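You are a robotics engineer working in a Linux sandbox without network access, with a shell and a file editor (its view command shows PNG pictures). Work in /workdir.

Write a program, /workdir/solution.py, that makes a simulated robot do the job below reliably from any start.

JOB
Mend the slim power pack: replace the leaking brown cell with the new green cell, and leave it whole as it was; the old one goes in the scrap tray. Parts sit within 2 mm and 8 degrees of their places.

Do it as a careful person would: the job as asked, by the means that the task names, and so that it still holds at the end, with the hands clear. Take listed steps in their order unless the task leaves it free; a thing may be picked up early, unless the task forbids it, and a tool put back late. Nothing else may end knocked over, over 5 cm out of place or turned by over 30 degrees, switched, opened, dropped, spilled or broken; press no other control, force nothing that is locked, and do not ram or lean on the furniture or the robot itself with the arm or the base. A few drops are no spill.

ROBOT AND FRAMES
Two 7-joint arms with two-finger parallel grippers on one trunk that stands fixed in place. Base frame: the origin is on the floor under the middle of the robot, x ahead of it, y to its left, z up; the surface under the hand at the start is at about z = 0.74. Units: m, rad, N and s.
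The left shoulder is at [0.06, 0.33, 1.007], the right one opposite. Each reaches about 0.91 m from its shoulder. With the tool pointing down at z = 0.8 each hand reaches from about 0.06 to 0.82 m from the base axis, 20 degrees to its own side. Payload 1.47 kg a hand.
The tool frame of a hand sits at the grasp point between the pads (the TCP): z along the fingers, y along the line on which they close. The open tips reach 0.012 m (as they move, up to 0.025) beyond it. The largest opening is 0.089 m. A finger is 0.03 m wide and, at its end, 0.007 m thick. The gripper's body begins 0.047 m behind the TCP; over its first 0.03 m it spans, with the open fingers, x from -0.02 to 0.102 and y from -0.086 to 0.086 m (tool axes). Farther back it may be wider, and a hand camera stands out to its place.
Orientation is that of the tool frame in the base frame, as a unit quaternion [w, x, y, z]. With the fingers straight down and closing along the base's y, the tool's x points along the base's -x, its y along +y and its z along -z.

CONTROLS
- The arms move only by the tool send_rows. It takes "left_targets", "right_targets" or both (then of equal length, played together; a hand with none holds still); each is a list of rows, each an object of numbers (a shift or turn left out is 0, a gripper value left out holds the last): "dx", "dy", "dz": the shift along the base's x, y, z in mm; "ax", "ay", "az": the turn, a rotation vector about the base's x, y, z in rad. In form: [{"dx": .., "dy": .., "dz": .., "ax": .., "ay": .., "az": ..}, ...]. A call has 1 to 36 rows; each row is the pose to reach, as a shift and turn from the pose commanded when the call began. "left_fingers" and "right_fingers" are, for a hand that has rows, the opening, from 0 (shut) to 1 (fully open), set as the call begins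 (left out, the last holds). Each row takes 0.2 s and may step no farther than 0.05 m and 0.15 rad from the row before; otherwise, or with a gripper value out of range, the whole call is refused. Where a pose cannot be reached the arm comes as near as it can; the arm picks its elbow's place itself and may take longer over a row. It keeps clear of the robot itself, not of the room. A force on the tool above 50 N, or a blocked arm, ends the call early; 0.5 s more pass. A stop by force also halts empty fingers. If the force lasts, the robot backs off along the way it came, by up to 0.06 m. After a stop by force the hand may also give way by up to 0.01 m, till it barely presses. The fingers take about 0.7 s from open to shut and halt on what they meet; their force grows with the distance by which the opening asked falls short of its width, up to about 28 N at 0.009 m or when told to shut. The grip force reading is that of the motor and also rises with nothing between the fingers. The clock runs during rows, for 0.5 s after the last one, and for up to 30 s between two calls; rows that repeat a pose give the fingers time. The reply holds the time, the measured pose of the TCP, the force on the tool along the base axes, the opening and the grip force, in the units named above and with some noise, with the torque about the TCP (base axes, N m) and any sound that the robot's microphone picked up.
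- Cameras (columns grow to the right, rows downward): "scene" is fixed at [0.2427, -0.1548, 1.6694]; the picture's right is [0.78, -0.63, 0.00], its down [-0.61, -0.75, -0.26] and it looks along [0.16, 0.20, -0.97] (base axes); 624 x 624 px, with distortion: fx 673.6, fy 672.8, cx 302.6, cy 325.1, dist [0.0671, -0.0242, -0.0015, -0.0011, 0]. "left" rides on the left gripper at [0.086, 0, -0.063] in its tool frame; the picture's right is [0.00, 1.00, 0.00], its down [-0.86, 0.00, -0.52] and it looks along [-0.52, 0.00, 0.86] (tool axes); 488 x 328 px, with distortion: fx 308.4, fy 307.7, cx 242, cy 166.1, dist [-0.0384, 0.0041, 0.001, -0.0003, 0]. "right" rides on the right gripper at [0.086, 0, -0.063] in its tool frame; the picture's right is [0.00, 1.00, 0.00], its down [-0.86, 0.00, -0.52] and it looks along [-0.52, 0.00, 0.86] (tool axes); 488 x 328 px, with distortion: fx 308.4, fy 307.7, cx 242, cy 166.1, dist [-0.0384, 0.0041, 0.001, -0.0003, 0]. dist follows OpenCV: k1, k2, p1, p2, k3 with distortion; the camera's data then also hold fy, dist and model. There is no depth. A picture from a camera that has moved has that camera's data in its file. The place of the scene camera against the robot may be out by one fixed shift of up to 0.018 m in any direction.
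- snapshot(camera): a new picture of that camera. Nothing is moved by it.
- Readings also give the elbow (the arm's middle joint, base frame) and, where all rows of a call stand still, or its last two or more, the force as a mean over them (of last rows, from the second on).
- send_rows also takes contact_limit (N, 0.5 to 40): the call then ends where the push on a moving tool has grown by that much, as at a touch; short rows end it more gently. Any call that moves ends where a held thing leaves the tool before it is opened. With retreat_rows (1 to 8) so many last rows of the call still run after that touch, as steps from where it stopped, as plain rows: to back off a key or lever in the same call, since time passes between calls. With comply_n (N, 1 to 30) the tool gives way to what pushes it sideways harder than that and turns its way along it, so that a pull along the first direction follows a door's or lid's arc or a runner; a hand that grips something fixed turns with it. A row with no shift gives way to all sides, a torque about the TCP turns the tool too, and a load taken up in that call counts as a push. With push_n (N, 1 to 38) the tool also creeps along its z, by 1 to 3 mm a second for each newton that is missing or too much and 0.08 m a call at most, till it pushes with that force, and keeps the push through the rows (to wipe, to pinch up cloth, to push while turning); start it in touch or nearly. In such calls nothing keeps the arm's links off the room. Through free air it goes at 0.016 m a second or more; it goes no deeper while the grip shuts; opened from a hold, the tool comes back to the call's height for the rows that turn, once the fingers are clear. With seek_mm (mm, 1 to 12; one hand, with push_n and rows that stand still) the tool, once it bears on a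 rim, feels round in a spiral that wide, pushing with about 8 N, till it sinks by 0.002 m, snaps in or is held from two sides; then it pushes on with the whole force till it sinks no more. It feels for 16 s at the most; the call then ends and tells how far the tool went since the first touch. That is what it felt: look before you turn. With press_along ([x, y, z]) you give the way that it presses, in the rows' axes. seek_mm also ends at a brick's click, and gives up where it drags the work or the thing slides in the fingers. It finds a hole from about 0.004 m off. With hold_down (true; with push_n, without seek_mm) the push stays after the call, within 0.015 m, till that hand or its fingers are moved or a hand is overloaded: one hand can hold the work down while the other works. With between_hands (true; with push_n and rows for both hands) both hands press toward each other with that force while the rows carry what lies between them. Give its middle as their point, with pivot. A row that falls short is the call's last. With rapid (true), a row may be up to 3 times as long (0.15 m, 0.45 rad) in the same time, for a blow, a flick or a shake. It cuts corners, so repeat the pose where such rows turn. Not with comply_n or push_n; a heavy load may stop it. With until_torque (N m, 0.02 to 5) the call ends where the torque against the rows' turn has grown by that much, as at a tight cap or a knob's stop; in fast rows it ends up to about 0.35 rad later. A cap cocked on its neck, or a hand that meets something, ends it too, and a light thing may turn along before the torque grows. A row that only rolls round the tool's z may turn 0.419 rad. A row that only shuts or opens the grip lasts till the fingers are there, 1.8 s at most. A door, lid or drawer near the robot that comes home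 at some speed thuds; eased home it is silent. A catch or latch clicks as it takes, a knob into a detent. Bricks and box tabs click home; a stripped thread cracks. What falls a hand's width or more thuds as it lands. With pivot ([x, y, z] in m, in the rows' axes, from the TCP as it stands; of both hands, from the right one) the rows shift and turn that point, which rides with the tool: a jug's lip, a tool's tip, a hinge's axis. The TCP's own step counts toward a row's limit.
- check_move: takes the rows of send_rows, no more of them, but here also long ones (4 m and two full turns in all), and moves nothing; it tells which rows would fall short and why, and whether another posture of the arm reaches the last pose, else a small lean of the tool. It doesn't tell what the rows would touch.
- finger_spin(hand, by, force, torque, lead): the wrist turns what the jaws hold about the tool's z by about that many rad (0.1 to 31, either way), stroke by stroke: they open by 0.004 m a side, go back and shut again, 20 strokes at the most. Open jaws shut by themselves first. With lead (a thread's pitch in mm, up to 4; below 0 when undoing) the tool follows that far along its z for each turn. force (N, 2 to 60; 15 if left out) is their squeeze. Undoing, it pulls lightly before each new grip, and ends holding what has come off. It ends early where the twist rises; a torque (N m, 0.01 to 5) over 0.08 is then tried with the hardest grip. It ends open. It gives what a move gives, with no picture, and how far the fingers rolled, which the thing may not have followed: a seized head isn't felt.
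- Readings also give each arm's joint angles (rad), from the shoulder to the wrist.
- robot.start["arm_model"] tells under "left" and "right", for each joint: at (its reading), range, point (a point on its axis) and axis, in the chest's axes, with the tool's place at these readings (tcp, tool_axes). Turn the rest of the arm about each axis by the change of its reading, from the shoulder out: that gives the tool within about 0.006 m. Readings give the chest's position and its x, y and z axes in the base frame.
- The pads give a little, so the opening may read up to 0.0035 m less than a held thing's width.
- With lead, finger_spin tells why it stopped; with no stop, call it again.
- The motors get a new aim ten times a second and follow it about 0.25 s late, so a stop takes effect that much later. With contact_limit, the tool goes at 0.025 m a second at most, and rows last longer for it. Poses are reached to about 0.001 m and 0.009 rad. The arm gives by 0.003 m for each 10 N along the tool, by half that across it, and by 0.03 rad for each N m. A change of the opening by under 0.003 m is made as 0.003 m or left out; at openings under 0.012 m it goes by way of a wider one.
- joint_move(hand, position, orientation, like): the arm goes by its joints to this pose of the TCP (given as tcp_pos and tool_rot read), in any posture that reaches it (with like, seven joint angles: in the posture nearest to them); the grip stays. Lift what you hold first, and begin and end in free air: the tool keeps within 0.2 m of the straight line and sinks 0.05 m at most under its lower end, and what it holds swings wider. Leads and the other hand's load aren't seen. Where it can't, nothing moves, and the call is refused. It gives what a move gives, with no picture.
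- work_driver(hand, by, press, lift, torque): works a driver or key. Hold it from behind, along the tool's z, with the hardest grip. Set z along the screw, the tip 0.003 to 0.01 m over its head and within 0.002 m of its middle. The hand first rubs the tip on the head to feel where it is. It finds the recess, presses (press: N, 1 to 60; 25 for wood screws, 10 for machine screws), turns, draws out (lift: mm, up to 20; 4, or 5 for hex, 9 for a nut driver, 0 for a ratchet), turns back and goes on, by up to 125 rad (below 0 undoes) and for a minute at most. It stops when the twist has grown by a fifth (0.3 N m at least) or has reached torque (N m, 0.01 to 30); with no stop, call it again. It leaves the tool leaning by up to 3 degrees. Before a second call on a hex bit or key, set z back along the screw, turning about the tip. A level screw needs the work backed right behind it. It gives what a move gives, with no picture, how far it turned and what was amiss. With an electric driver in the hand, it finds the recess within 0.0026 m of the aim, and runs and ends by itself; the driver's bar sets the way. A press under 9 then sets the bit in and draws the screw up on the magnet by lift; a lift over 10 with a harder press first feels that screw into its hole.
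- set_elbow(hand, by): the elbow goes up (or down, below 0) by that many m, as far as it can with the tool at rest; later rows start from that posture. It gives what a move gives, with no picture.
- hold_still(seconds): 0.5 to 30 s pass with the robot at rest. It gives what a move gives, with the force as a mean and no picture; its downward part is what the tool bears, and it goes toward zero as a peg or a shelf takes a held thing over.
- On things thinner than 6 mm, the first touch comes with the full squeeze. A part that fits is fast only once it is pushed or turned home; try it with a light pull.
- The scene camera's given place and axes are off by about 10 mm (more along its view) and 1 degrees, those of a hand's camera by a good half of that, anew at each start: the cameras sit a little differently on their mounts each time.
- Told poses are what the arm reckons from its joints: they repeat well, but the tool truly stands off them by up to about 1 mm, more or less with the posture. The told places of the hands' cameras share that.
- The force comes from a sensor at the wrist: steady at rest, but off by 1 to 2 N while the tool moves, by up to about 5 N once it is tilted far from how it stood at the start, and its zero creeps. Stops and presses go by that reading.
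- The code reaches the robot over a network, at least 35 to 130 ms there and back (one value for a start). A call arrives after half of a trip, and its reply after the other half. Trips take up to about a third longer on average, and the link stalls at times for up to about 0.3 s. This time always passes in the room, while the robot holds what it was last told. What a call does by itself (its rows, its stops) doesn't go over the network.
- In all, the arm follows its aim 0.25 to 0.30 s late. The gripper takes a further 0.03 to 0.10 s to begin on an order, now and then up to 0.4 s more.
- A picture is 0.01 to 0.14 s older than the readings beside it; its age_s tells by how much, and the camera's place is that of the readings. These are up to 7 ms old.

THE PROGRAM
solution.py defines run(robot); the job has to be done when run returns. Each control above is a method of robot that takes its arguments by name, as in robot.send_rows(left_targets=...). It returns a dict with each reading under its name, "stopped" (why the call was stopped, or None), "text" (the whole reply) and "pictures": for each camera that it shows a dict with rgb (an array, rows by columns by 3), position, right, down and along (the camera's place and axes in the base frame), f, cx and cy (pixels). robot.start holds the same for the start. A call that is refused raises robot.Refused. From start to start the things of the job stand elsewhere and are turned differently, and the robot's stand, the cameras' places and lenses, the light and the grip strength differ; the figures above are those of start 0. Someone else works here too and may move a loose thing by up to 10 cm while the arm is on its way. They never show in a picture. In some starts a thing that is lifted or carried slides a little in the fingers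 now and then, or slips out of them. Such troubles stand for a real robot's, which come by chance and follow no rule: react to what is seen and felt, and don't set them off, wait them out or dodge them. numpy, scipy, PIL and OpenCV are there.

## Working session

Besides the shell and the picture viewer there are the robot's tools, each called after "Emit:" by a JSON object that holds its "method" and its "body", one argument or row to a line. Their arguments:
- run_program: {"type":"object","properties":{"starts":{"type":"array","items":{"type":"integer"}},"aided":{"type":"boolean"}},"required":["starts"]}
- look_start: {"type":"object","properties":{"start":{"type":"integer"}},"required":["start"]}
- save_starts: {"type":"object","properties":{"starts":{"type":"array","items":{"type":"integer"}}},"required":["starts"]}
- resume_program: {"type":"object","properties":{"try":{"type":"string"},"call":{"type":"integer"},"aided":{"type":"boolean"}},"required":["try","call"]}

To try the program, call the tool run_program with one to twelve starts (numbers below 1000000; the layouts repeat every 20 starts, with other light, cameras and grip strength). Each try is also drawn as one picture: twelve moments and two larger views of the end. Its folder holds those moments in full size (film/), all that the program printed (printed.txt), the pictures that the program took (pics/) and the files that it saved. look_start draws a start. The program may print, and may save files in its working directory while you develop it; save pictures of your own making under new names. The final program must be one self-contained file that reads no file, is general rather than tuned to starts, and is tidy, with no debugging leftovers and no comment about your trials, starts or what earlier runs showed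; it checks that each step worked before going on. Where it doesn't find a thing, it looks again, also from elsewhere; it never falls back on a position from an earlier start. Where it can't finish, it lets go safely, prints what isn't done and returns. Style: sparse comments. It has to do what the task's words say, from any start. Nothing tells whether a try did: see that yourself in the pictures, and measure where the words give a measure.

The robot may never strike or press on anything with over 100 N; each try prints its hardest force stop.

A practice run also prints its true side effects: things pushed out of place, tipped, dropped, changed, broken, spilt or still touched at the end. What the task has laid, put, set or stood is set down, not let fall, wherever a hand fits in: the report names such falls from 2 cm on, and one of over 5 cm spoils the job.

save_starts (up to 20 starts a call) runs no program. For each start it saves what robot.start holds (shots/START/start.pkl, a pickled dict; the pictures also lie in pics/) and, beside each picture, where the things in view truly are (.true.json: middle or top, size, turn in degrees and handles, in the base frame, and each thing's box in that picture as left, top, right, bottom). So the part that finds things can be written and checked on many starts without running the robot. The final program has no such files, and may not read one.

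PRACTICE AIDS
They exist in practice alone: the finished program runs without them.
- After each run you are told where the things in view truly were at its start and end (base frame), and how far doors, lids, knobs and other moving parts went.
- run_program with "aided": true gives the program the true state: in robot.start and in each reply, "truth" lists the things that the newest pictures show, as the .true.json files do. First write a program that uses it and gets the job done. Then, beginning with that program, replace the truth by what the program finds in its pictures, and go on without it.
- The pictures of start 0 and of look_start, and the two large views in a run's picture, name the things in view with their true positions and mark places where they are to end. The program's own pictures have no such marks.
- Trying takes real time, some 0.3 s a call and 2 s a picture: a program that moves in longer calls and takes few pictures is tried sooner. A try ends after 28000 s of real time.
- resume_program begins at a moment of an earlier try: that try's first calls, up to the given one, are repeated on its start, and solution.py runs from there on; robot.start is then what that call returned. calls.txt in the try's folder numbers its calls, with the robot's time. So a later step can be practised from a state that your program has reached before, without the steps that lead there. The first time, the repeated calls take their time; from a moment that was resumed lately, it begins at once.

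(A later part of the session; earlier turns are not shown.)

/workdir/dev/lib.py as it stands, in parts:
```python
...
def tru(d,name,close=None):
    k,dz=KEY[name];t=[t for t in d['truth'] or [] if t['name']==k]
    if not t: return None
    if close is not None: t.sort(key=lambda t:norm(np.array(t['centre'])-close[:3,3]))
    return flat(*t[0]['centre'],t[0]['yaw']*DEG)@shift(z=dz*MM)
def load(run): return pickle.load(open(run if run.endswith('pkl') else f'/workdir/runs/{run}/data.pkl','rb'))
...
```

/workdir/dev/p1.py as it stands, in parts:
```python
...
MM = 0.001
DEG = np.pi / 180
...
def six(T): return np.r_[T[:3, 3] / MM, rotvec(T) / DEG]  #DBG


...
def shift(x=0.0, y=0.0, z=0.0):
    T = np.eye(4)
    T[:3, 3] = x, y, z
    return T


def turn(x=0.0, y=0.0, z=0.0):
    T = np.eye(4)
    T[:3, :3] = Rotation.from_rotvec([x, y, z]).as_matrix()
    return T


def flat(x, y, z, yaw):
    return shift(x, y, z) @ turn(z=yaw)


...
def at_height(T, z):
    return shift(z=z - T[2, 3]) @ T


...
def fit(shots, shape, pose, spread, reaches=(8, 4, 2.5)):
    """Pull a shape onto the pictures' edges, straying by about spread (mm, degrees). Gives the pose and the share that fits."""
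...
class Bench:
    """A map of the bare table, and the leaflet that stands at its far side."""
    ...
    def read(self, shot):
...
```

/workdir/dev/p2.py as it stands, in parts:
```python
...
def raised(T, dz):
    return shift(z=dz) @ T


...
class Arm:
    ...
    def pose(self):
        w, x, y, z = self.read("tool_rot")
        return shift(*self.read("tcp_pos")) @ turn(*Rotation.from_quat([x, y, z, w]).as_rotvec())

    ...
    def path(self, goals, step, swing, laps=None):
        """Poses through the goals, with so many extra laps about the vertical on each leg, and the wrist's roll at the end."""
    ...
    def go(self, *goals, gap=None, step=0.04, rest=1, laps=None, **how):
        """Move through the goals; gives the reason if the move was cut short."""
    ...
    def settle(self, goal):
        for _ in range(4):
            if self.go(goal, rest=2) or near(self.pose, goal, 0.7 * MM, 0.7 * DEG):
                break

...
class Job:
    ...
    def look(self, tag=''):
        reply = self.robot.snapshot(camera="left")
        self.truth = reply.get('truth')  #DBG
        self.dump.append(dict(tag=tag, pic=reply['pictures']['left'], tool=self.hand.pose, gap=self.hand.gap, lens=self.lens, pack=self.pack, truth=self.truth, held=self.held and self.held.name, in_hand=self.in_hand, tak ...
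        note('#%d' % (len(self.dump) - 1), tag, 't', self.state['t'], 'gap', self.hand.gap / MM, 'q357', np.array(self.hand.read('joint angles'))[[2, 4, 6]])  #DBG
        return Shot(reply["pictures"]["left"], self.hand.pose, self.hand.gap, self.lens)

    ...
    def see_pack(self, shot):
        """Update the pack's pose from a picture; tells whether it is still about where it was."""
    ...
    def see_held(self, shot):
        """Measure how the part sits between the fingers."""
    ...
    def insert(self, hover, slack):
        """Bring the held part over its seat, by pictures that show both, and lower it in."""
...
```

```bash
cd /workdir; sed -n '/take the cover off/,$p' runs/020_start8/log.txt | cut -c1-260 | head -50; echo ------; sed -n '/take the cover off/,$p' runs/020_start12/log.txt | cut -c1-260 | head -50; echo -----; sed -n '/put the cover back/,$p' runs/020_start11/log.txt | cut -c1-200
```

```text
== take the cover off
#9 before holder t 49.0 gap 65.9 q357 [-1.1 0.2 -0.9]
  pack [0.1 0.1 -0.0] 6 err [0.7, -0.5, 0.5, -0.2] tilt 0
#10 holder above t 55.4 gap 65.9 q357 [-1.1 0.2 -0.9]
  pack [-0.0 0.0 -0.0] 6 err [0.7, -0.5, 0.5, -0.2] tilt 0
holder gap 54.0 [-0.1 0.5 0.3]
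#11 over cover t 63.8 gap 65.9 q357 [-1.2 0.2 -0.9]
  pack [-0.3 -0.3 -0.3] 6 err [0.4, -0.7, -0.5, -0.5] tilt 0
  fit cover [0.5 -0.1 -0.1 0.0 -0.0 0.3] share 100.0 True err [1.0, -0.9, -0.1, -0.2] tilt 0
short 0.3
grip cover 54.0 [-0.4 0.1 0.0] 24.3
   heard: pop
#12 lifted t 75.4 gap 54.0 q357 [-1.2 0.2 -0.9]
  held cover [-1.1 -0.7 -0.0 -0.0 0.1 0.1] 58.2 wide [-0.9 0.2 -4.8 0.0 0.6 0.2] 70.1 err [0.5, -1.6, 2.9, -0.5] tilt 1
spot [0.0 100.0 20.0]
#13 aside t 78.1 gap 54.0 q357 [-1.7 0.1 -1.0]
  held cover [-1.3 -1.4 -0.0 -0.0 0.1 0.1] 61.8 wide [-0.9 0.2 -8.1 0.0 1.5 0.2] 79.7 err [0.2, -2.0, 6.8, -0.5] tilt 2
 stop left touch's [-0.3 -0.1 0.3]
set down cover 7.6
TROUBLE the cover came down on something [('slim power pack', [0.328, 0.067, 0.754], -69.0, 0), ('cell clamp', [0.322, 0.082, 0.759], -69.0, 0), ('green cell', [0.334, 0.087, 0.752], -69.0, 0), ('green cell', [0.392, 0.204, 0.754], -88.0, 13), ('cell cover', [
unwound [2.3 -0.4 -1.9 2.7 0.1 -0.1 -1.0] [1.4 -0.2 -0.8 2.6 0.6 0.3 -1.1]
#14 lifted t 87.2 gap 54.0 q357 [-0.8 0.6 -1.1]
  held cover [-1.2 -1.4 -0.2 -0.0 0.3 0.3] 63.6 wide [-0.9 0.1 -8.1 -0.0 0.9 0.3] 68.1 err [0.4, -2.7, 6.3, -0.4] tilt 2
spot [-140.0 20.0 20.0]
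#15 aside t 92.5 gap 54.0 q357 [-1.6 -1.3 -0.4]
  held cover [-1.3 -1.4 -0.0 -0.0 0.1 0.2] 63.6 wide [-0.9 0.2 -8.2 0.0 1.4 0.3] 79.7 err [-0.3, -1.9, 7.0, 0.3] tilt 2
 stop left touch's [0.0 -0.4 0.6]
set down cover 7.2
TROUBLE the cover came down on something [('slim power pack', [0.328, 0.067, 0.754], -69.0, 0), ('cell clamp', [0.322, 0.082, 0.759], -69.0, 0), ('green cell', [0.334, 0.086, 0.752], -69.0, 0), ('green cell', [0.392, 0.204, 0.754], -88.0, 13), ('cell cover', [
unwound [1.1 -1.1 -1.7 3.1 -1.5 0.6 -0.3] [1.4 -0.2 -0.8 2.6 0.6 0.3 -1.1]
#16 lifted t 102.6 gap 54.0 q357 [-0.8 0.6 -1.1]
  held cover [-1.4 -1.9 -0.2 -0.0 0.4 -0.1] 61.8 wide [0.8 0.1 -10.7 0.0 3.2 0.2] 50.7 err [0.2, -3.0, 9.9, 0.0] tilt 4
TROUBLE there is no room to set the cover down [('slim power pack', [0.328, 0.067, 0.753], -69.0, 0), ('cell clamp', [0.322, 0.082, 0.759], -69.0, 0), ('green cell', [0.334, 0.086, 0.752], -69.0, 0), ('green cell', [0.392, 0.204, 0.754], -88.0, 13), ('cell cov
#17 lifted t 104.8 gap 54.0 q357 [-0.8 0.6 -1.1]
  held cover [-1.4 -1.9 -0.0 -0.0 0.1 -0.2] 61.8 wide [-1.2 -0.7 -6.6 -0.0 0.1 -0.2] 66.7 err [0.2, -3.1, 10.0, -0.1] tilt 4
TROUBLE there is no room to set the cover down [('slim power pack', [0.328, 0.067, 0.753], -69.0, 0), ('cell clamp', [0.322, 0.082, 0.759], -69.0, 0), ('green cell', [0.334, 0.087, 0.752], -69.0, 0), ('green cell', [0.392, 0.204, 0.754], -88.0, 13), ('cell cov
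#18 lifted t 106.8 gap 54.0 q357 [-0.8 0.6 -1.1]
  held cover [-1.5 -1.9 -0.1 -0.0 0.1 -0.2] 61.8 wide [-0.8 0.1 -10.4 -0.0 3.7 0.4] 71.4 err [0.2, -3.1, 10.0, -0.1] tilt 4
TROUBLE there is no room to set the cover down [('slim power pack', [0.328, 0.067, 0.753], -69.0, 0), ('cell clamp', [0.322, 0.082, 0.759], -69.0, 0), ('green cell', [0.334, 0.087, 0.752], -69.0, 0), ('green cell', [0.392, 0.204, 0.754], -88.0, 13), ('cell cov
#19 lifted t 109.0 gap 54.0 q357 [-0.8 0.6 -1.1]
  held cover [-1.4 -1.9 -0.2 -0.0 0.4 -0.1] 60.0 wide [-1.6 -0.4 -7.9 0.0 -4.0 -1.0] 66.1 err [0.2, -3.0, 9.8, 0.1] tilt 4
TROUBLE there is no room to set the cover down [('slim power pack', [0.328, 0.067, 0.753], -69.0, 0), ('cell clamp', [0.322, 0.082, 0.759], -69.0, 0), ('green cell', [0.334, 0.087, 0.752], -69.0, 0), ('green cell', [0.392, 0.204, 0.754], -88.0, 13), ('cell cov
#20 lifted t 111.1 gap 54.0 q357 [-0.8 0.6 -1.1]
  held cover [-1.4 -1.9 -0.2 -0.0 0.4 -0.1] 60.0 wide [0.8 0.0 -10.2 0.0 4.1 0.4] 46.5 err [0.2, -3.0, 9.7, -0.0] tilt 4
TROUBLE there is no room to set the cover down [('slim power pack', [0.328, 0.067, 0.753], -69.0, 0), ('cell clamp', [0.322, 0.082, 0.759], -69.0, 0), ('green cell', [0.334, 0.087, 0.752], -69.0, 0), ('green cell', [0.392, 0.204, 0.754], -88.0, 13), ('cell cov
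#21 lifted t 113.1 gap 54.0 q357 [-0.8 0.6 -1.1]
  held cover [-1.5 -1.9 0.0 -0.0 -0.0 -0.3] 63.6 wide [-1.2 -0.8 -5.8 -0.0 -0.7 -0.4] 65.6 err [0.1, -3.1, 10.0, -0.2] tilt 4
TROUBLE there is no room to set the cover down [('slim power pack', [0.328, 0.067, 0.753], -69.0, 0), ('cell clamp', [0.322, 0.082, 0.759], -69.0, 0), ('green cell', [0.334, 0.087, 0.752], -69.0, 0), ('green cell', [0.392, 0.204, 0.754], -88.0, 13), ('cell cov
TROUBLE there is no room to set the cover down [('slim power pack', [0.328, 0.067, 0.753], -69.0, 0), ('cell clamp', [0.322, 0.082, 0.759], -69.0, 0), ('green cell', [0.334, 0.087, 0.752], -69.0, 0), ('green cell', [0.392, 0.204, 0.754], -88.0, 13), ('cell cov
TROUBLE there is no room to set the cover down [('slim power pack', [0.328, 0.067, 0.753], -69.0, 0), ('cell clamp', [0.322, 0.082, 0.759], -69.0, 0), ('green cell', [0.334, 0.087, 0.752], -69.0, 0), ('green cell', [0.392, 0.204, 0.754], -88.0, 13), ('cell cov
------
== take the cover off
#9 before holder t 58.5 gap 65.9 q357 [0.4 2.3 -2.1]
  pack [0.1 -0.1 -0.0] 6 err [0.7, 0.7, -0.2, 0.1] tilt 0
#10 holder above t 65.9 gap 65.9 q357 [0.4 2.3 -2.1]
  pack [-0.1 -0.0 -0.0] 6 err [0.6, 0.6, -0.2, 0.1] tilt 0
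holder gap 54.0 [-0.1 0.2 0.0]
#11 over cover t 74.8 gap 65.9 q357 [0.6 2.4 -2.2]
  pack [-0.2 0.4 0.3] 6 err [0.9, 0.2, -0.2, 0.4] tilt 0
  fit cover [0.3 0.0 0.1 -0.0 -0.1 0.0] share 100.0 True err [0.9, 0.4, -0.6, 0.4] tilt 0
short -0.0
grip cover 54.0 [0.0 -0.1 -0.3] 27.7
   heard: pop
#12 lifted t 86.9 gap 54.0 q357 [0.7 2.3 -2.1]
  held cover [-0.8 0.3 0.2 -0.0 -0.5 0.0] 63.0 wide [-0.8 0.3 0.0 0.0 -1.3 0.0] 63.0 err [0.2, -0.3, -1.0, 0.3] tilt 0
spot [10.0 170.0 20.0]
#13 aside t 90.1 gap 54.0 q357 [0.2 1.5 -1.9]
  held cover [-0.8 0.3 0.2 -0.0 -0.5 -0.0] 67.1 wide [-0.8 0.3 0.2 0.0 -1.0 -0.0] 67.1 err [-0.2, 0.8, -0.4, 0.2] tilt 0
 stop left touch's [-0.1 0.0 0.0]
set down cover 0.1
== take the clamp out
#14 over clamp t 102.8 gap 52.2 q357 [0.9 2.2 -1.9]
  pack [-0.4 0.1 0.0] 6 err [0.5, 0.2, -0.2, 0.4] tilt 0
  fit clamp [-0.1 -0.1 0.1 0.0 0.0 -0.1] share 100.0 True err [0.6, 0.4, -1.3, 0.3] tilt 0
short -0.1
grip clamp 40.0 [0.4 0.3 0.6] 27.9
#15 lifted t 115.1 gap 40.0 q357 [0.8 2.2 -1.9]
  held clamp [0.0 -0.1 0.0 -0.0 0.6 -1.0] 100.0 wide [0.0 -0.1 -0.3 -0.0 2.0 -1.0] 100.0 err [-0.0, -0.4, -1.6, 0.4] tilt 1
spot [-80.0 160.0 11.3]
#16 aside t 118.4 gap 40.0 q357 [0.3 1.5 -2.0]
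  held clamp [0.0 -0.1 -0.0 -0.0 0.4 -1.0] 85.8 wide [-0.0 -0.1 -0.4 -0.0 1.3 -0.9] 85.8 err [-0.4, 0.2, -1.3, 0.6] tilt 1
 stop left touch's [0.1 -0.3 0.2]
set down clamp -0.6
== tell the cells apart
no route [0, 0, 0] left hand would fall short: row 2, 3 (row 2: the arm would meet the robot's body; short by 0.135 m and 0.017 rad; another posture 
no route [0, 0, 0, 0, 0] left hand would fall short: row 2, 3, 4, 5 (row 2: the arm would meet the robot's body; short by 0.072 m and 0.0 rad; another post
no route [0, 0, 0, 0, 0] left hand would fall short: row 2, 3, 4 (row 2: the arm would meet the other arm; short by 0.083 m and 0.0 rad; another posture of
TROUBLE the place is out of the left hand's reach [('slim power pack', [0.349, 0.157, 0.753], -34.0, 0), ('cell clamp', [0.371, 0.334, 0.782], -34.0, 1), ('green cell', [0.44, 0.025, 0.748], -109.0, 0), ('cell cover', [0.452, 0.292, 0.75], -34.0, 0), ('scrap t
no route [0, 0, 0] left hand would fall short: row 2, 3 (row 2: the arm would meet the robot's body; short by 0.135 m and 0.017 rad; another posture 
no route [0, 0, 0, 0, 0] left hand would fall short: row 2, 3, 4, 5 (row 2: the arm would meet the robot's body; short by 0.072 m and 0.0 rad; another post
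no route [0, 0, 0, 0, 0] left hand would fall short: row 2, 3, 4 (row 2: the arm would meet the other arm; short by 0.083 m and 0.0 rad; another posture of
TROUBLE the place is out of the left hand's reach [('slim power pack', [0.349, 0.157, 0.753], -34.0, 0), ('cell clamp', [0.371, 0.334, 0.782], -34.0, 1), ('green cell', [0.44, 0.025, 0.748], -109.0, 0), ('cell cover', [0.452, 0.292, 0.75], -34.0, 0), ('scrap t
no route [0, 0, 0] left hand would fall short: row 2, 3 (row 2: the arm would meet the robot's body; short by 0.135 m and 0.017 rad; another posture 
no route [0, 0, 0, 0, 0] left hand would fall short: row 2, 3, 4, 5 (row 2: the arm would meet the robot's body; short by 0.072 m and 0.0 rad; another post
no route [0, 0, 0, 0, 0] left hand would fall short: row 2, 3, 4 (row 2: the arm would meet the other arm; short by 0.083 m and 0.0 rad; another posture of
TROUBLE the place is out of the left hand's reach [('slim power pack', [0.349, 0.157, 0.753], -34.0, 0), ('cell clamp', [0.371, 0.334, 0.782], -34.0, 1), ('green cell', [0.44, 0.025, 0.748], -109.0, 0), ('cell cover', [0.452, 0.292, 0.75], -34.0, 0), ('scrap t
no route [0, 0, 0] left hand would fall short: row 2, 3 (row 2: the arm would meet the robot's body; short by 0.135 m and 0.017 rad; another posture 
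no route [0, 0, 0, 0, 0] left hand would fall short: row 2, 3, 4, 5 (row 2: the arm would meet the robot's body; short by 0.072 m and 0.0 rad; another post
no route [0, 0, 0, 0, 0] left hand would fall short: row 2, 3, 4 (row 2: the arm would meet the other arm; short by 0.083 m and 0.0 rad; another posture of
TROUBLE the place is out of the left hand's reach [('slim power pack', [0.349, 0.157, 0.753], -34.0, 0), ('cell clamp', [0.371, 0.334, 0.782], -34.0, 1), ('green cell', [0.44, 0.025, 0.748], -109.0, 0), ('cell cover', [0.452, 0.292, 0.75], -34.0, 0), ('scrap t
no route [0, 0, 0] left hand would fall short: row 2, 3 (row 2: the arm would meet the robot's body; short by 0.135 m and 0.017 rad; another posture 
-----
== put the cover back
#38 aside cover t 243.2 gap 88.7 q357 [-0.1 1.0 -1.6]
#39 above cover t 244.9 gap 84.0 q357 [-0.1 1.0 -1.6]
  pinpoint cover share 90.9 z -0.9 tilt [-0.3 0.1] err [0.8, 0.5, -0.6, -0.4] tilt 0
  off seat 98.8 -7.6 0.1
short -0.6
grip cover 54.0 [0.4 -0.1 -1.6] 27.8
#40 lifted t 256.6 gap 54.0 q357 [-0.1 1.0 -1.6]
  held cover [0.1 0.4 -0.2 0.0 -0.2 0.2] 64.6 wide [0.1 0.3 -0.6 0.0 -0.9 0.2] 64.6 err [0.4, 0.6, -0.4, -0.3] tilt 0
#41 line up cover t 259.0 gap 54.0 q357 [0.0 1.2 -1.6]
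  pack [-0.5 0.2 -0.2] 6 err [-0.3, 0.4, 0.8, 0.2] tilt 0
  held cover [0.1 0.4 -0.2 0.0 -0.2 0.1] 64.6 wide [0.1 0.4 -0.3 0.0 -0.5 0.1] 64.6 err [-0.0, -0.1, -0.4, -0.3] tilt 1
#42 line up cover t 260.6 gap 54.0 q357 [0.0 1.2 -1.7]
  pack [0.2 0.1 0.2] 6 err [-0.0, 0.5, 0.8, 0.4] tilt 0
  held cover [0.2 0.4 -0.2 0.0 -0.2 0.2] 64.6 wide [0.1 0.4 -0.4 0.0 -0.7 0.2] 63.3 err [0.0, 0.5, -0.8, 0.2] tilt 1
 stop left touch's [0.3 0.1 -1.3]
set down cover 15.4
TROUBLE the cover came down on something [('slim power pack', [0.394, -0.096, 0.753], -83.0, 0), ('green cell', [0.38, -0.082, 0.752], -82.0, 8), ('cell cover', [0.392, -0.079, 0.779], -83.0, 1), ('sc
#43 lifted t 266.5 gap 54.0 q357 [-0.0 1.2 -1.7]
  held cover [0.1 0.4 -0.2 0.0 -0.2 0.2] 64.6 wide [0.1 0.4 -0.4 0.0 -0.6 0.2] 64.6 err [0.2, 0.2, -0.5, 0.2] tilt 0
#44 line up cover t 268.4 gap 54.0 q357 [-0.0 1.2 -1.7]
  pack [-0.1 -0.2 -0.1] 6 err [-0.2, 0.4, 0.8, 0.3] tilt 0
  held cover [0.1 0.4 -0.2 0.0 -0.2 0.1] 64.6 wide [0.1 0.4 -0.3 0.0 -0.4 0.1] 64.6 err [0.2, 0.3, -0.6, -0.3] tilt 0
#45 line up cover t 269.9 gap 54.0 q357 [-0.0 1.2 -1.7]
  pack [0.2 0.2 0.0] 6 err [0.0, 0.6, 0.8, 0.4] tilt 0
  held cover [0.2 0.4 -0.2 0.0 -0.2 0.2] 64.6 wide [0.2 0.4 -0.4 0.0 -0.6 0.2] 64.6 err [0.5, 0.0, -0.6, 0.3] tilt 1
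 stop left touch's [-0.1 -0.2 -1.2]
set down cover 15.3
TROUBLE the cover came down on something [('slim power pack', [0.394, -0.096, 0.753], -83.0, 0), ('green cell', [0.38, -0.082, 0.752], -82.0, 8), ('cell cover', [0.392, -0.078, 0.779], -83.0, 1), ('sc
#46 lifted t 276.9 gap 54.0 q357 [-0.0 1.2 -1.7]
  held cover [0.1 0.4 -0.2 0.0 -0.2 0.2] 64.6 wide [0.1 0.4 -0.4 0.0 -0.7 0.1] 64.6 err [-0.0, 0.2, -0.6, -0.4] tilt 0
#47 line up cover t 278.7 gap 54.0 q357 [-0.0 1.2 -1.7]
  pack [0.2 -0.2 0.1] 6 err [0.2, 0.3, 0.8, 0.5] tilt 0
  held cover [0.1 0.4 -0.2 0.0 -0.2 0.2] 64.6 wide [0.1 0.4 -0.4 0.0 -0.6 0.1] 64.6 err [-0.0, 0.2, -0.6, -0.4] tilt 0
#48 line up cover t 280.3 gap 54.0 q357 [-0.0 1.2 -1.7]
  pack [-0.1 0.2 -0.1] 6 err [0.1, 0.6, 0.8, 0.4] tilt 0
  held cover [0.1 0.4 -0.2 0.0 -0.2 0.2] 64.6 wide [0.1 0.4 -0.4 0.0 -0.7 0.2] 63.3 err [0.0, 0.1, -0.7, -0.4] tilt 0
 stop left touch's [0.3 0.1 -1.0]
set down cover 15.3
TROUBLE the cover came down on something [('slim power pack', [0.394, -0.096, 0.753], -83.0, 0), ('green cell', [0.38, -0.082, 0.752], -82.0, 8), ('cell cover', [0.392, -0.079, 0.779], -82.0, 0), ('sc
#49 lifted t 286.2 gap 54.0 q357 [-0.0 1.2 -1.7]
  held cover [0.1 0.4 -0.2 0.0 -0.2 0.2] 64.6 wide [0.1 0.4 -0.4 0.0 -0.7 0.2] 64.6 err [0.2, 0.1, -0.6, 0.1] tilt 0
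#50 line up cover t 288.0 gap 54.0 q357 [-0.0 1.2 -1.7]
  pack [0.1 -0.2 0.1] 6 err [0.2, 0.4, 0.8, 0.5] tilt 0
  held cover [0.1 0.4 -0.2 0.0 -0.2 0.2] 64.6 wide [0.1 0.4 -0.4 0.0 -0.6 0.1] 64.6 err [0.2, 0.6, -0.6, -0.4] tilt 0
#51 line up cover t 289.5 gap 54.0 q357 [0.0 1.2 -1.7]
  pack [0.1 -0.0 0.0] 6 err [0.4, 0.4, 0.8, 0.5] tilt 0
  held cover [0.2 0.4 -0.1 0.0 -0.2 0.2] 64.6 wide [0.2 0.4 -0.3 0.0 -0.6 0.1] 64.6 err [-0.0, 0.0, -0.3, -0.4] tilt 0
 stop left touch's [0.4 0.2 -1.5]
set down cover 0.7
#52 aside cover t 301.1 gap 88.7 q357 [-0.0 1.0 -1.5]
#53 above cover t 302.8 gap 84.0 q357 [-0.0 1.1 -1.6]
  pack [0.4 0.1 0.0] 6 err [0.8, 0.4, 0.8, 0.5] tilt 0
  pinpoint cover share 100.0 z 8.3 tilt [-0.6 0.0] err [1.3, 0.5, 0.6, 0.6] tilt 0
  off seat 0.5 1.3 0.6
   heard: snap
 stop left touch's [-0.5 0.9 2.5]
pressed [3.2 -1.7 0.6 0.1 0.5 -0.0] ['heard: snap']
#54 aside cover t 316.1 gap 88.7 q357 [-0.1 1.1 -1.5]
#55 above cover t 317.8 gap 84.0 q357 [-0.1 1.2 -1.6]
  pack [3.1 2.1 -0.0] 6 err [-0.5, 0.1, 0.8, 0.5] tilt 0
  pinpoint cover share 100.0 z 7.3 tilt [-0.1 -0.1] err [0.3, 0.7, 0.6, 0.6] tilt 0
  off seat 0.5 0.3 0.1
```

View /workdir/runs/020_start8/film.png

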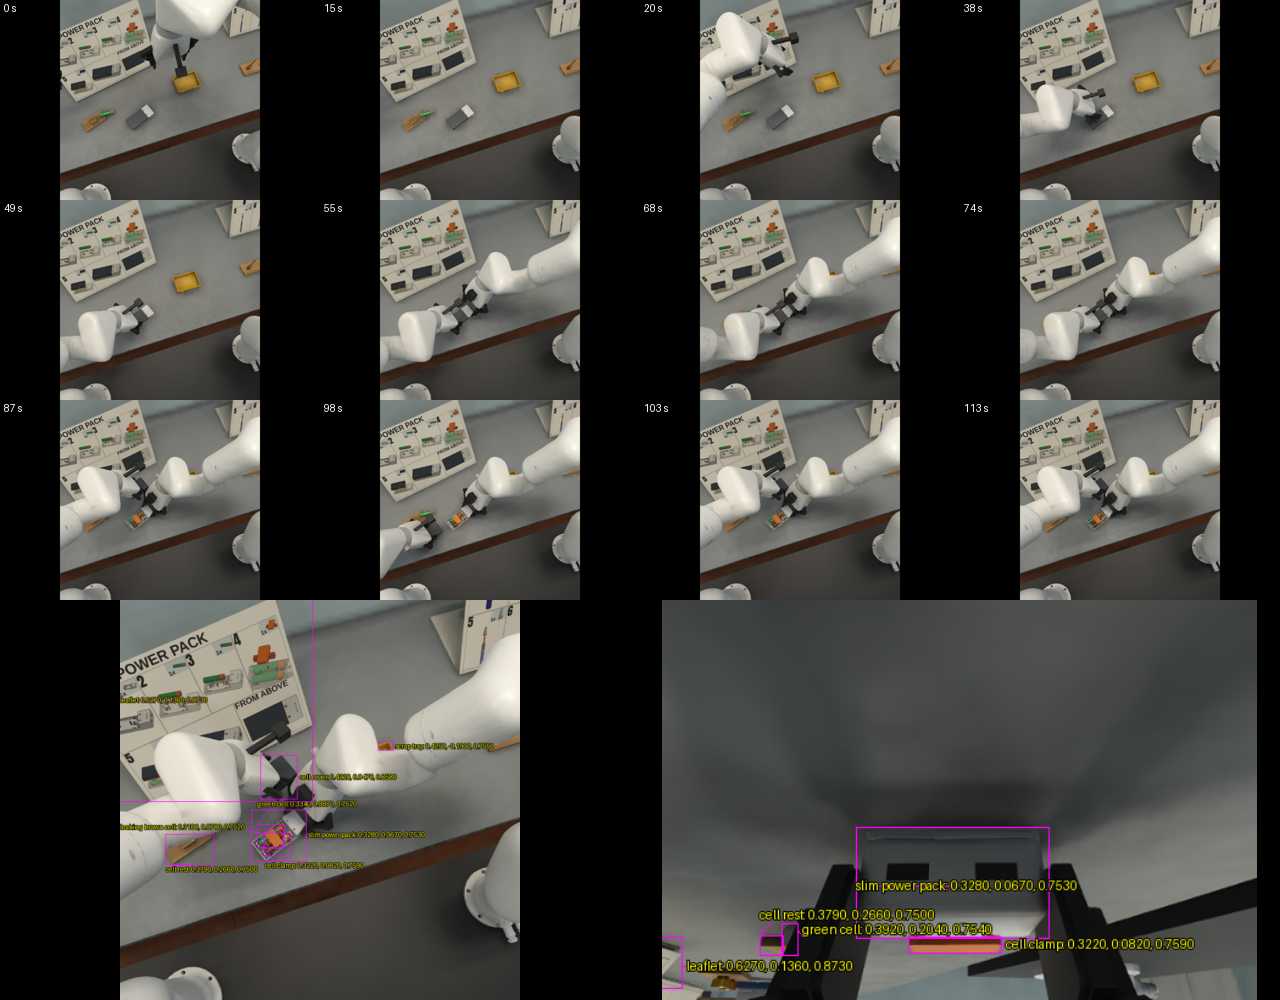

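```bash
cd /workdir && cat dev/resume.py; ls dev; grep -h -A3 'fit old cell' runs/019*/log.txt runs/020*/log.txt | grep -E 'short|grip' | paste - - | cut -c1-100; grep -h 'set down' runs/019*/log.txt runs/020*/log.txt | sort | awk '{k=$3" "($4=="cell"?"cell":""); a[k]=a[k]" "$NF} END{for(k in a) print k":"a[k]}'
```

```text
# resume.py run shot experiment.py : build solution.py that restores the job as it was at that shot
import sys,pickle,base64,re
run,i,exp=sys.argv[1],int(sys.argv[2]),sys.argv[3]
D=pickle.load(open(f'runs/{run}/data.pkl','rb'));d=D[i]
st={k:d[k] for k in('lens','pack','held','in_hand')}
calls=[int(l.split()[0]) for l in open(f'runs/{run}/calls.txt') if 'snapshot' in l]
print('resume at call',calls[i]-1,'or',calls[i])
src=open('dev/p1.py').read()+open('dev/p2.py').read()
src+=f'''
import base64
def run(robot):
    robot.start=robot.hold_still(seconds=0.5)
    job=Job(robot);st=pickle.loads(base64.b64decode({base64.b64encode(pickle.dumps(st))!r}))
    job.lens,job.pack,job.in_hand=st['lens'],st['pack'],st['in_hand'];job.table=job.pack[2,3]
    job.held={{p.name:p for p in(job.cover,job.clamp,job.old,job.new)}}.get(st['held'])
    try: experiment(job)
    except Exception:
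        import traceback; note(traceback.format_exc()); print(LOG[-1][-600:])
    pickle.dump(job.dump, open('data.pkl', 'wb')); open('log.txt', 'w').write('\\n'.join(LOG) + '\\n')
'''+open(exp).read()
open('solution.py','w').write(src)
ba0.npy
ba0.py
build.sh
e1.py
e10.py
e11.py
e12.py
e2.py
e3.py
e4.py
e5.py
e6.py
e7.py
e8.py
e9.py
f1.py
f2.py
kin.py
lib.py
lib0.py
mont.py
mot.py
ortho.py
p1.py
p2.py
resume.py
show.py
t1.py
t2.py
v0.py
vis.py
vt.py
x1.py
zoom.py
short 1.6	grip old cell 16.1 [-0.5 0.6 0.7] 28.0
short 1.8	grip old cell 15.9 [-0.2 0.2 0.3] 27.9
short 0.9	grip old cell 16.0 [-0.9 0.5 3.0] 28.0
short 1.2	grip old cell 16.0 [0.0 -0.1 3.0] 27.8
short 2.5	grip old cell 15.9 [-0.7 0.3 0.2] 28.3
short 2.2	grip old cell 16.0 [0.0 0.4 0.7] 24.9
short 1.2	grip old cell 15.8 [0.0 -0.3 2.4] 28.0
short 1.6	grip old cell 16.0 [-0.5 0.2 -0.8] 27.7
short 1.0	grip old cell 16.0 [-1.0 0.4 2.6] 27.9
short 1.9	grip old cell 16.0 [-0.5 0.3 0.9] 27.6
short 1.9	grip old cell 16.0 [0.4 -0.5 1.4] 27.8
short 1.7	grip old cell 16.1 [0.2 0.0 0.7] 23.8
cover : -0.1 -0.3 -0.3 -0.3 -0.4 -0.4 -0.5 -0.5 -0.5 -0.6 -0.7 0.1 0.2 0.5 0.7 0.7 0.7 0.8 1.0 1.1 1.1 1.2 1.2 1.7 15.3 15.3 15.4 7.2 7.6
clamp : -0.1 -0.1 -0.2 -0.2 -0.3 -0.3 -0.3 -0.4 -0.4 -0.5 -0.5 -0.5 -0.6 -0.7 -0.8 -0.8 -0.9 0.1 0.1 0.2 0.2 0.2 0.5 3.3 3.6
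new cell: -0.6 -0.9 -1.0 4.5 5.2 5.3 5.4 5.4 5.4 5.5 5.7 5.7 5.9 6.0 6.1
old cell: -0.0 -0.0 -0.1 -0.2 -0.2 -0.3 -0.3 -0.6 -0.6 0.1 0.2 0.6
```

```bash
cd /workdir && cat > dev/x2.py <<'EOF'
def experiment(job):
    part=job.held; job.taken=job.in_hand
    job.bench=Bench([job.look()],job.table); job.bench.leaflet=flat(2,0,0,0)
    hover,deep={'cover':(21,9),'clamp':(9.5,0),'new cell':(16,6)}[part.name]
    offs=[(0,0,0)]+[(0,y,0) for y in(-2,-1.4,-0.7,0.7,1.4,2)]+[(x,0,0) for x in(-3,-2,-1.4,-0.7,0.7,1.4,2)]+[(0,0,a) for a in (-2,-1,1,2)]+[(0,0,0)]
    for x,y,a in offs:
        shot=job.look(); job.see_pack(shot); job.see_held(shot)
        goal=job.pack@part.seat@flat(x*MM,y*MM,0,a*DEG)
        job.hand.settle(raised(goal,hover*MM)@inv(job.in_hand))
        job.hand.go(raised(goal,deep*MM)@inv(job.in_hand),step=MM,contact_limit=2.0)
        print((x,y,a),six(inv(job.pack@part.seat)@job.hand.pose@job.in_hand).round(1)[[0,1,5,2]].tolist(),np.round(job.hand.read('ft_force'),1).tolist())
        job.hand.go(at_height(job.hand.aim,(raised(goal,hover*MM)@inv(job.in_hand))[2,3]),step=3*MM,rest=2)
EOF
python dev/resume.py 020_start11 42 dev/x2.py; grep -n 'line up' runs/020_start11/log.txt; grep -B12 'set down clamp 3' runs/020*/log.txt runs/019*/log.txt | cut -c1-220
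```

```text
resume at call 203 or 204
85:#25 line up new cell t 176.1 gap 16.0 q357 [0.1 1.1 -1.6]
88:#26 line up new cell t 178.1 gap 16.0 q357 [0.1 1.2 -1.7]
116:#34 line up clamp t 225.8 gap 40.1 q357 [-0.0 1.2 -1.6]
119:#35 line up clamp t 227.6 gap 40.1 q357 [0.0 1.3 -1.7]
138:#41 line up cover t 259.0 gap 54.0 q357 [0.0 1.2 -1.6]
141:#42 line up cover t 260.6 gap 54.0 q357 [0.0 1.2 -1.7]
149:#44 line up cover t 268.4 gap 54.0 q357 [-0.0 1.2 -1.7]
152:#45 line up cover t 269.9 gap 54.0 q357 [-0.0 1.2 -1.7]
160:#47 line up cover t 278.7 gap 54.0 q357 [-0.0 1.2 -1.7]
163:#48 line up cover t 280.3 gap 54.0 q357 [-0.0 1.2 -1.7]
171:#50 line up cover t 288.0 gap 54.0 q357 [-0.0 1.2 -1.7]
174:#51 line up cover t 289.5 gap 54.0 q357 [0.0 1.2 -1.7]
runs/020_start13/log.txt-== take the clamp out
runs/020_start13/log.txt-#14 over clamp t 91.6 gap 52.5 q357 [0.0 0.6 -2.2]
runs/020_start13/log.txt-  pack [0.6 -0.1 0.3] 6 err [0.3, 0.1, -0.7, -0.3] tilt 0
runs/020_start13/log.txt-  fit clamp [0.3 0.1 -0.2 -0.0 -0.0 0.1] share 100.0 True err [-0.4, 0.1, -1.1, -0.2] tilt 0
runs/020_start13/log.txt-short -0.2
runs/020_start13/log.txt-grip clamp 40.0 [0.0 -0.2 -0.1] 27.8
runs/020_start13/log.txt-#15 lifted t 103.4 gap 40.0 q357 [0.0 0.6 -2.2]
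runs/020_start13/log.txt-  held clamp [-0.1 0.3 -0.2 0.0 0.4 0.1] 100.0 wide [-0.7 0.3 -2.3 0.0 3.0 0.1] 98.1 err [0.0, -0.2, -0.5, -0.2] tilt 1
runs/020_start13/log.txt-spot [-90.0 -210.0 11.3]
runs/020_start13/log.txt-#16 aside t 106.9 gap 40.0 q357 [-0.1 0.5 -2.6]
runs/020_start13/log.txt-  held clamp [1.2 0.4 -0.5 -0.0 -0.4 0.0] 76.4 wide [-0.4 0.3 -5.4 -0.0 3.1 0.1] 87.7 err [0.3, 0.1, 3.1, -0.2] tilt 1
runs/020_start13/log.txt- stop left touch's [-0.2 -0.1 0.4]
runs/020_start13/log.txt:set down clamp 3.3
--
runs/019_start2/log.txt-== take the clamp out
runs/019_start2/log.txt-#14 over clamp t 92.0 gap 52.4
runs/019_start2/log.txt-  pack [0.0 -0.3 -0.2] 6 err [-0.2, -0.4, 1.0, 0.1] tilt 0
runs/019_start2/log.txt-  fit clamp [0.3 -0.3 -0.4 0.0 -0.0 -0.1] share 100.0 True err [-0.0, 0.3, -0.7, -0.0] tilt 0
runs/019_start2/log.txt-short 0.0
runs/019_start2/log.txt-grip clamp 40.1 [-0.5 0.4 0.4] 28.1
runs/019_start2/log.txt-#15 lifted t 103.8 gap 40.1
runs/019_start2/log.txt-  held clamp [0.8 -0.1 -0.3 0.0 0.2 0.6] 87.7 wide [0.3 -0.1 -1.9 0.0 2.1 0.4] 94.3 err [0.1, 0.6, -0.1, 0.7] tilt 1
runs/019_start2/log.txt-spot [-20.0 90.0 11.3]
runs/019_start2/log.txt-#16 aside t 106.4 gap 40.1
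runs/019_start2/log.txt-  held clamp [1.8 -0.1 -0.6 0.0 -0.7 0.2] 68.9 wide [0.7 -0.1 -4.6 0.0 3.4 0.4] 91.5 err [0.6, -0.0, 2.7, -0.2] tilt 1
runs/019_start2/log.txt- stop left touch's [-0.4 0.6 1.1]
runs/019_start2/log.txt:set down clamp 3.6
```

Emit:
{"method": "resume_program", "body": {
  "try": "020_start11",
  "call": 204,
  "aided": true
}}

```text
start 11: the program ran to its end; ended at 397 s after 93 calls; force stops 0; side effects: w bank cover is still touched; picture: runs/021_start11/film.png
truly, at the start (base frame, m): slim power pack middle [0.393, -0.096, 0.753], turned -82.0 degrees; green cell middle [0.332, 0.031, 0.748], turned -84.0 degrees; cell cover middle [0.391, -0.079, 0.757], turned -82.0 degrees; w scrap top [0.529, 0.182, 0.744], turned -74.0 degrees; scrap tray middle [0.529, 0.182, 0.755], turned -74.0 degrees; cell rest middle [0.425, 0.3, 0.75], turned -90.0 degrees; leaflet middle [0.703, 0.145, 0.873], turned -91.0 degrees; ink refill middle [0.405, -0.45, 0.797], turned -90.0 degrees; refill board middle [0.405, -0.48, 0.757], turned -90.0 degrees; refill spring middle [0.405, -0.51, 0.754], turned -90.0 degrees
truly, at the end (base frame, m): slim power pack middle [0.394, -0.098, 0.753], turned -83.0 degrees; green cell middle [0.405, -0.08, 0.752], turned -83.0 degrees; green cell middle [0.38, -0.083, 0.752], turned -83.0 degrees; cell cover middle [0.393, -0.081, 0.779], turned -83.0 degrees; w scrap top [0.529, 0.182, 0.744], turned -74.0 degrees; ink refill middle [0.405, -0.45, 0.797], turned -90.0 degrees; scrap tray middle [0.529, 0.182, 0.755], turned -74.0 degrees; refill board middle [0.405, -0.48, 0.757], turned -90.0 degrees; leaflet middle [0.703, 0.145, 0.873], turned -91.0 degrees
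(0, 0, 0) [0.2, 0.2, -0.1, 8.9] [0.4, -0.2, -1.5]
(0, -2, 0) [-0.1, -2.2, 0.1, 9.3] [0.4, -0.4, -1.6]
(0, -1.4, 0) [0.1, -1.3, 0.1, 9.3] [0.4, 0.1, -1.5]
(0, -0.7, 0) [0.3, -0.7, -0.0, 8.8] [0.4, -0.2, -1.9]
(0, 0.7, 0) [0.1, 0.6, -0.0, 9.2] [0.2, 0.0, -1.4]
(0, 1.4, 0) [-0.5, 1.3, -0.0, 8.9] [0.6, -0.4, -1.9]
(0, 2, 0) [-0.1, 1.7, -0.0, 9.0] [0.5, -0.3, -2.1]
(-3, 0, 0) [-3.3, 0.5, 0.0, 9.0] [0.3, -0.3, -1.6]
(-2, 0, 0) [-2.6, -0.3, -0.1, 9.5] [0.3, -0.3, -1.5]
(-1.4, 0, 0) [-1.6, -0.1, 0.1, 8.8] [0.3, -0.1, -1.6]
(-0.7, 0, 0) [-0.6, 0.3, 0.2, 8.9] [0.3, -0.2, -1.4]
(0.7, 0, 0) [1.0, 0.1, 0.3, 9.2] [0.5, -0.5, -1.7]
(1.4, 0, 0) [1.8, 0.2, 0.1, 15.7] [0.4, 0.0, -1.2]
(2, 0, 0) [1.6, 0.5, -0.0, 15.7] [0.6, -0.3, -1.1]
(0, 0, -2) [0.4, 0.4, -2.0, 15.5] [0.5, -0.2, -0.9]
(0, 0, -1) [0.2, 0.0, -0.9, 8.5] [0.2, -0.2, -1.8]
(0, 0, 1) [0.7, -0.1, 0.8, 15.4] [0.3, -0.4, -1.0]
(0, 0, 2) [0.4, -0.3, 2.0, 15.4] [0.3, -0.2, -1.3]
(0, 0, 0) [0.1, 0.4, 0.3, 9.2] [0.2, 0.0, -1.7]
```

```bash
cd /workdir && python dev/resume.py 020_start11 35 dev/x2.py
```

```text
resume at call 173 or 174
```

Emit:
{"method": "resume_program", "body": {
  "try": "020_start11",
  "call": 174,
  "aided": true
}}

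```text
start 11: the program ran to its end; ended at 342 s after 87 calls; force stops 0; side effects: w bank clamp is still touched; picture: runs/022_start11/film.png
truly, at the start (base frame, m): slim power pack middle [0.393, -0.096, 0.753], turned -82.0 degrees; green cell middle [0.332, 0.031, 0.748], turned -84.0 degrees; cell cover middle [0.391, -0.079, 0.757], turned -82.0 degrees; w scrap top [0.529, 0.182, 0.744], turned -74.0 degrees; scrap tray middle [0.529, 0.182, 0.755], turned -74.0 degrees; cell rest middle [0.425, 0.3, 0.75], turned -90.0 degrees; leaflet middle [0.703, 0.145, 0.873], turned -91.0 degrees; ink refill middle [0.405, -0.45, 0.797], turned -90.0 degrees; refill board middle [0.405, -0.48, 0.757], turned -90.0 degrees; refill spring middle [0.405, -0.51, 0.754], turned -90.0 degrees
truly, at the end (base frame, m): slim power pack middle [0.39, -0.094, 0.753], turned -82.0 degrees; cell clamp middle [0.387, -0.077, 0.768], turned -82.0 degrees; green cell middle [0.4, -0.076, 0.752], turned -82.0 degrees; green cell middle [0.375, -0.079, 0.752], turned -82.0 degrees; cell cover middle [0.489, -0.063, 0.75], turned -82.0 degrees; leaking brown cell middle [0.526, 0.181, 0.752], turned -75.0 degrees; w scrap top [0.529, 0.182, 0.744], turned -74.0 degrees; ink refill middle [0.405, -0.45, 0.797], turned -90.0 degrees; scrap tray middle [0.529, 0.182, 0.755], turned -74.0 degrees; refill board middle [0.405, -0.48, 0.757], turned -90.0 degrees; leaflet middle [0.703, 0.145, 0.873], turned -91.0 degrees
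(0, 0, 0) [-0.0, -0.2, -0.0, -0.2] [0.4, 0.0, -1.4]
(0, -2, 0) [0.1, -2.1, -0.1, 0.6] [1.0, 0.1, -1.1]
(0, -1.4, 0) [0.8, -1.8, 0.0, 0.2] [0.6, -0.1, -1.4]
(0, -0.7, 0) [-0.1, -0.9, -0.1, 0.0] [0.2, 0.2, -1.6]
(0, 0.7, 0) [0.1, 0.8, -0.1, -0.2] [-0.2, -0.1, -1.1]
(0, 1.4, 0) [0.3, 1.5, -0.1, 7.4] [0.5, -0.1, -0.9]
(0, 2, 0) [0.1, 2.4, 0.1, 7.4] [0.3, -0.3, -1.2]
(-3, 0, 0) [-3.1, 0.2, 0.3, 7.3] [0.5, 0.4, -0.8]
(-2, 0, 0) [-2.2, -0.4, -0.1, 7.4] [0.4, 0.1, -1.3]
(-1.4, 0, 0) [-1.1, 0.0, 0.0, -0.5] [0.3, -0.2, -1.4]
(-0.7, 0, 0) [-0.6, 0.3, -0.0, 0.8] [0.1, -0.1, -1.4]
(0.7, 0, 0) [0.7, 0.1, 0.0, 0.3] [0.5, -0.3, -1.4]
(1.4, 0, 0) [1.5, -0.4, 0.1, 0.2] [0.4, -0.3, -1.5]
(2, 0, 0) [2.3, 0.0, -0.4, 7.4] [0.1, -0.3, -1.4]
(0, 0, -2) [-0.2, 0.2, -1.6, 1.0] [0.4, -0.4, -1.4]
(0, 0, -1) [-0.1, 0.2, -1.2, 0.2] [0.5, 0.0, -2.0]
(0, 0, 1) [-0.3, -0.0, 0.9, -0.3] [0.0, -0.1, -1.6]
(0, 0, 2) [0.5, -0.1, 1.9, 0.6] [0.6, -0.3, -1.4]
(0, 0, 0) [0.2, -0.3, 0.3, 0.6] [0.1, -0.5, -1.6]
```

```bash
cd /workdir && cat > dev/jumps.py <<'EOF'
exec(open('/workdir/dev/lib.py').read())
sys.path.insert(0,'/workdir/dev')
for f in sorted(sum([glob.glob(f'/workdir/runs/{a}*/data.pkl') for a in sys.argv[1:]],[])):
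    s=int(f.split('start')[1].split('/')[0])%20
    last={}
    for c in ['scene','left','right']:
        for t in json.load(open(f'/workdir/shots/{s}/pics/000_{c}.true.json'))['things']:
            if 'centre' in t: last[t['name']]=np.array(t['centre'])
    out=[];prev=None
    for i,d in enumerate(load(f)):
        for n in ('slim power pack','scrap tray','cell rest','green cell','leaflet'):
            ts=[np.array(t['centre']) for t in d['truth'] or [] if t['name']==n]
            if not ts or n not in last: continue
            if n=='green cell':
                if d['held']=='new cell': last.pop(n); continue
                ts=[t for t in ts if norm(t-last['slim power pack'])>0.035]
                if not ts: continue
            if norm(ts[0]-last[n])>0.008: out.append((i,d['tag'],n,((ts[0]-last[n])*1000).round().tolist()))
            last[n]=ts[0]
    if out: print(f.split('/')[-2],out)
EOF
python dev/jumps.py 015 017 018 019 020
```

```text
(no output)
```

```bash
cd /workdir && cat > /tmp/t.py <<'EOF'
exec(open('/workdir/dev/lib.py').read())
SH={'cover':(cover_shape,'cover'),'clamp':(clamp_shape,'clamp'),'old cell':(old_cell_shape,'old'),'new cell':(new_cell_shape,'new')}
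rows={}
for f in sorted(glob.glob('/workdir/runs/019*/data.pkl')+glob.glob('/workdir/runs/020*/data.pkl')):
    for i,d in enumerate(load(f)):
        if not d['held'] or d['tag']=='round': continue
        shape,key=SH[d['held']];s=shot(d);P0=s.tool@d['taken'];T=tru(d,key,P0)
        if T is None: continue
        if T[:3,0]@P0[:3,0]<0: T=T@turn(z=np.pi)
        best=None
        res=[]
        for z in (0,-4,-8):
            P,sh=fit([s],shape,shift(z=z*MM)@P0,(2,0.7,2.5,0.3,1.0,1),(6,3,2.5))
            res.append((sh,P))
        k=int(np.argmax([sh-0.03*j for j,(sh,P) in enumerate(res)]));sh,P=res[k]
        Pt,sht=fit([s],shape,P0,(2,1,0.4,0.3,0.7,1))
        e=six(inv(T)@P);et=six(inv(T)@Pt);true=six(inv(P0)@T)
        rows.setdefault(d['held'],[]).append(np.r_[e[:3],e[4],et[:3]])
        if true[2]<-1.5 or abs(e[2]+0.7)>2.2: print(f.split('/')[-2],i,d['held'],'true',true[:3].round(1),'est',six(inv(P0)@P).round(1),k,'%.2f %.2f'%(sh,sht))
for k,v in rows.items(): v=np.array(v); print(k,len(v),'mean',v.mean(0),'sd',v.std(0))
EOF
python /tmp/t.py
```

```text
019_start1 20 old cell true [0.9 0.4 0. ] est [ 0.7 -0.5  1.8 -0.  -0.   0.5] 0 0.51 0.40
019_start2 16 clamp true [ 1.2 -0.1 -3.3] est [ 0.9 -0.1 -3.6  0.   1.   0.3] 1 0.86 0.69
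019_start2 19 old cell true [ 0.   0.1 -0.1] est [ 0.   0.1 -4.8  0.  -0.1  0.4] 1 0.67 0.57
019_start2 20 old cell true [ 0.6 -0.1 -0.3] est [-0.1  0.8 -9.1  0.   0.1 -1.3] 2 0.40 0.27
019_start2 28 new cell true [ 0.9 -0.5 -0.5] est [ 0.5  0.2  2.8  0.   0.1 -0.6] 0 0.62 0.60
019_start2 29 new cell true [ 0.2 -0.7  0.3] est [ 0.3 -0.4 -2.9 -0.  -0.3 -0.2] 1 0.62 0.55
019_start5 20 old cell true [ 0.8 -0.7  0.7] est [ 0.6  0.4 -2.5  0.   0.2  0.1] 0 0.31 0.25
019_start7 25 new cell true [ 0.1 -0.2  1.1] est [ 0.2 -0.4 -1.8 -0.  -0.3  0. ] 1 0.56 0.52
019_start8 25 new cell true [-0.7  0.   1.2] est [ 0.1 -0.2 -2.1 -0.   0.   0.2] 1 0.61 0.59
020_start11 20 old cell true [ 0.6 -1.  -0.2] est [ 0.3  0.3 -5.7  0.   0.1  0.3] 1 0.37 0.33
020_start13 16 clamp true [ 0.8  0.3 -3.5] est [-0.2  0.2 -4.3 -0.   0.8  0.1] 0 0.89 0.76
020_start6 20 old cell true [ 0.  -0.4 -0.5] est [ 0.8  0.1  2.4  0.   0.1 -1. ] 0 0.33 0.30
020_start8 12 cover true [-1.6  0.8 -3. ] est [-0.9  0.2 -4.8  0.   0.4  0.3] 0 0.71 0.58
020_start8 13 cover true [-1.6  0.6 -6.9] est [-1.   0.2 -8.4  0.   0.7  0.3] 1 0.78 0.62
020_start8 14 cover true [-1.6  1.2 -6.5] est [-0.9  0.1 -8.2  0.   0.4  0.4] 1 0.68 0.64
020_start8 15 cover true [-1.   0.4 -7.1] est [-0.9  0.2 -8.3  0.   0.7  0.3] 1 0.78 0.64
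020_start8 16 cover true [ -1.7   1.2 -10.1] est [-1.2 -0.9 -5.4 -0.   0.2 -0.2] 1 0.71 0.62
020_start8 17 cover true [ -1.7   1.2 -10.1] est [-1.2 -0.8 -6.  -0.   0.2 -0.2] 1 0.67 0.62
020_start8 18 cover true [ -1.7   1.2 -10.1] est [-1.2 -0.8 -5.8 -0.   0.2 -0.2] 1 0.69 0.62
020_start8 19 cover true [ -1.6   1.1 -10.1] est [-1.2 -0.9 -5.6 -0.   0.2 -0.2] 1 0.73 0.60
020_start8 20 cover true [ -1.6   1.1 -10. ] est [-1.2 -0.8 -5.7 -0.   0.2 -0.2] 1 0.73 0.60
020_start8 21 cover true [ -1.6   1.1 -10. ] est [-1.2 -0.7 -6.1 -0.   0.2 -0.2] 1 0.71 0.64
020_start9 20 old cell true [0.5 0.3 0.8] est [ 0.2  0.2 -5.2  0.   0.1  0.1] 1 0.37 0.26
020_start9 24 new cell true [0.1 0.3 1.1] est [-0.2 -0.1 -2.4 -0.  -0.2  0.2] 1 0.58 0.52
cover 78 mean [ 0.1  -0.11 -0.5  -0.18  0.07 -0.26  0.57] sd [0.54 0.66 1.45 0.29 0.53 1.   3.09]
clamp 69 mean [-0.4  -0.08 -1.22  0.66 -0.24 -0.08 -0.62] sd [0.65 0.4  0.61 0.41 0.66 0.41 0.9 ]
old cell 24 mean [ 0.01  0.09 -1.67  0.01  0.1   0.07 -0.35] sd [0.51 0.69 2.51 0.16 0.48 0.68 0.6 ]
new cell 44 mean [-0.12  0.05 -1.2   0.03 -0.1   0.06 -0.45] sd [0.49 0.35 1.35 0.87 0.48 0.33 0.72]
```

```bash
cd /workdir && python dev/resume.py 020_start11 26 dev/x2.py && sed -i "s/'new cell':(16,6)/'new cell':(18,7.5)/; s/for y in(-2,-1.4,-0.7,0.7,1.4,2)/for y in(-3,-2,-1,1,2,3)/; s/for x in(-3,-2,-1.4,-0.7,0.7,1.4,2)/for x in(-4,-3,-2,-1,1,2,3,4)/" solution.py
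```

```text
resume at call 132 or 133
```

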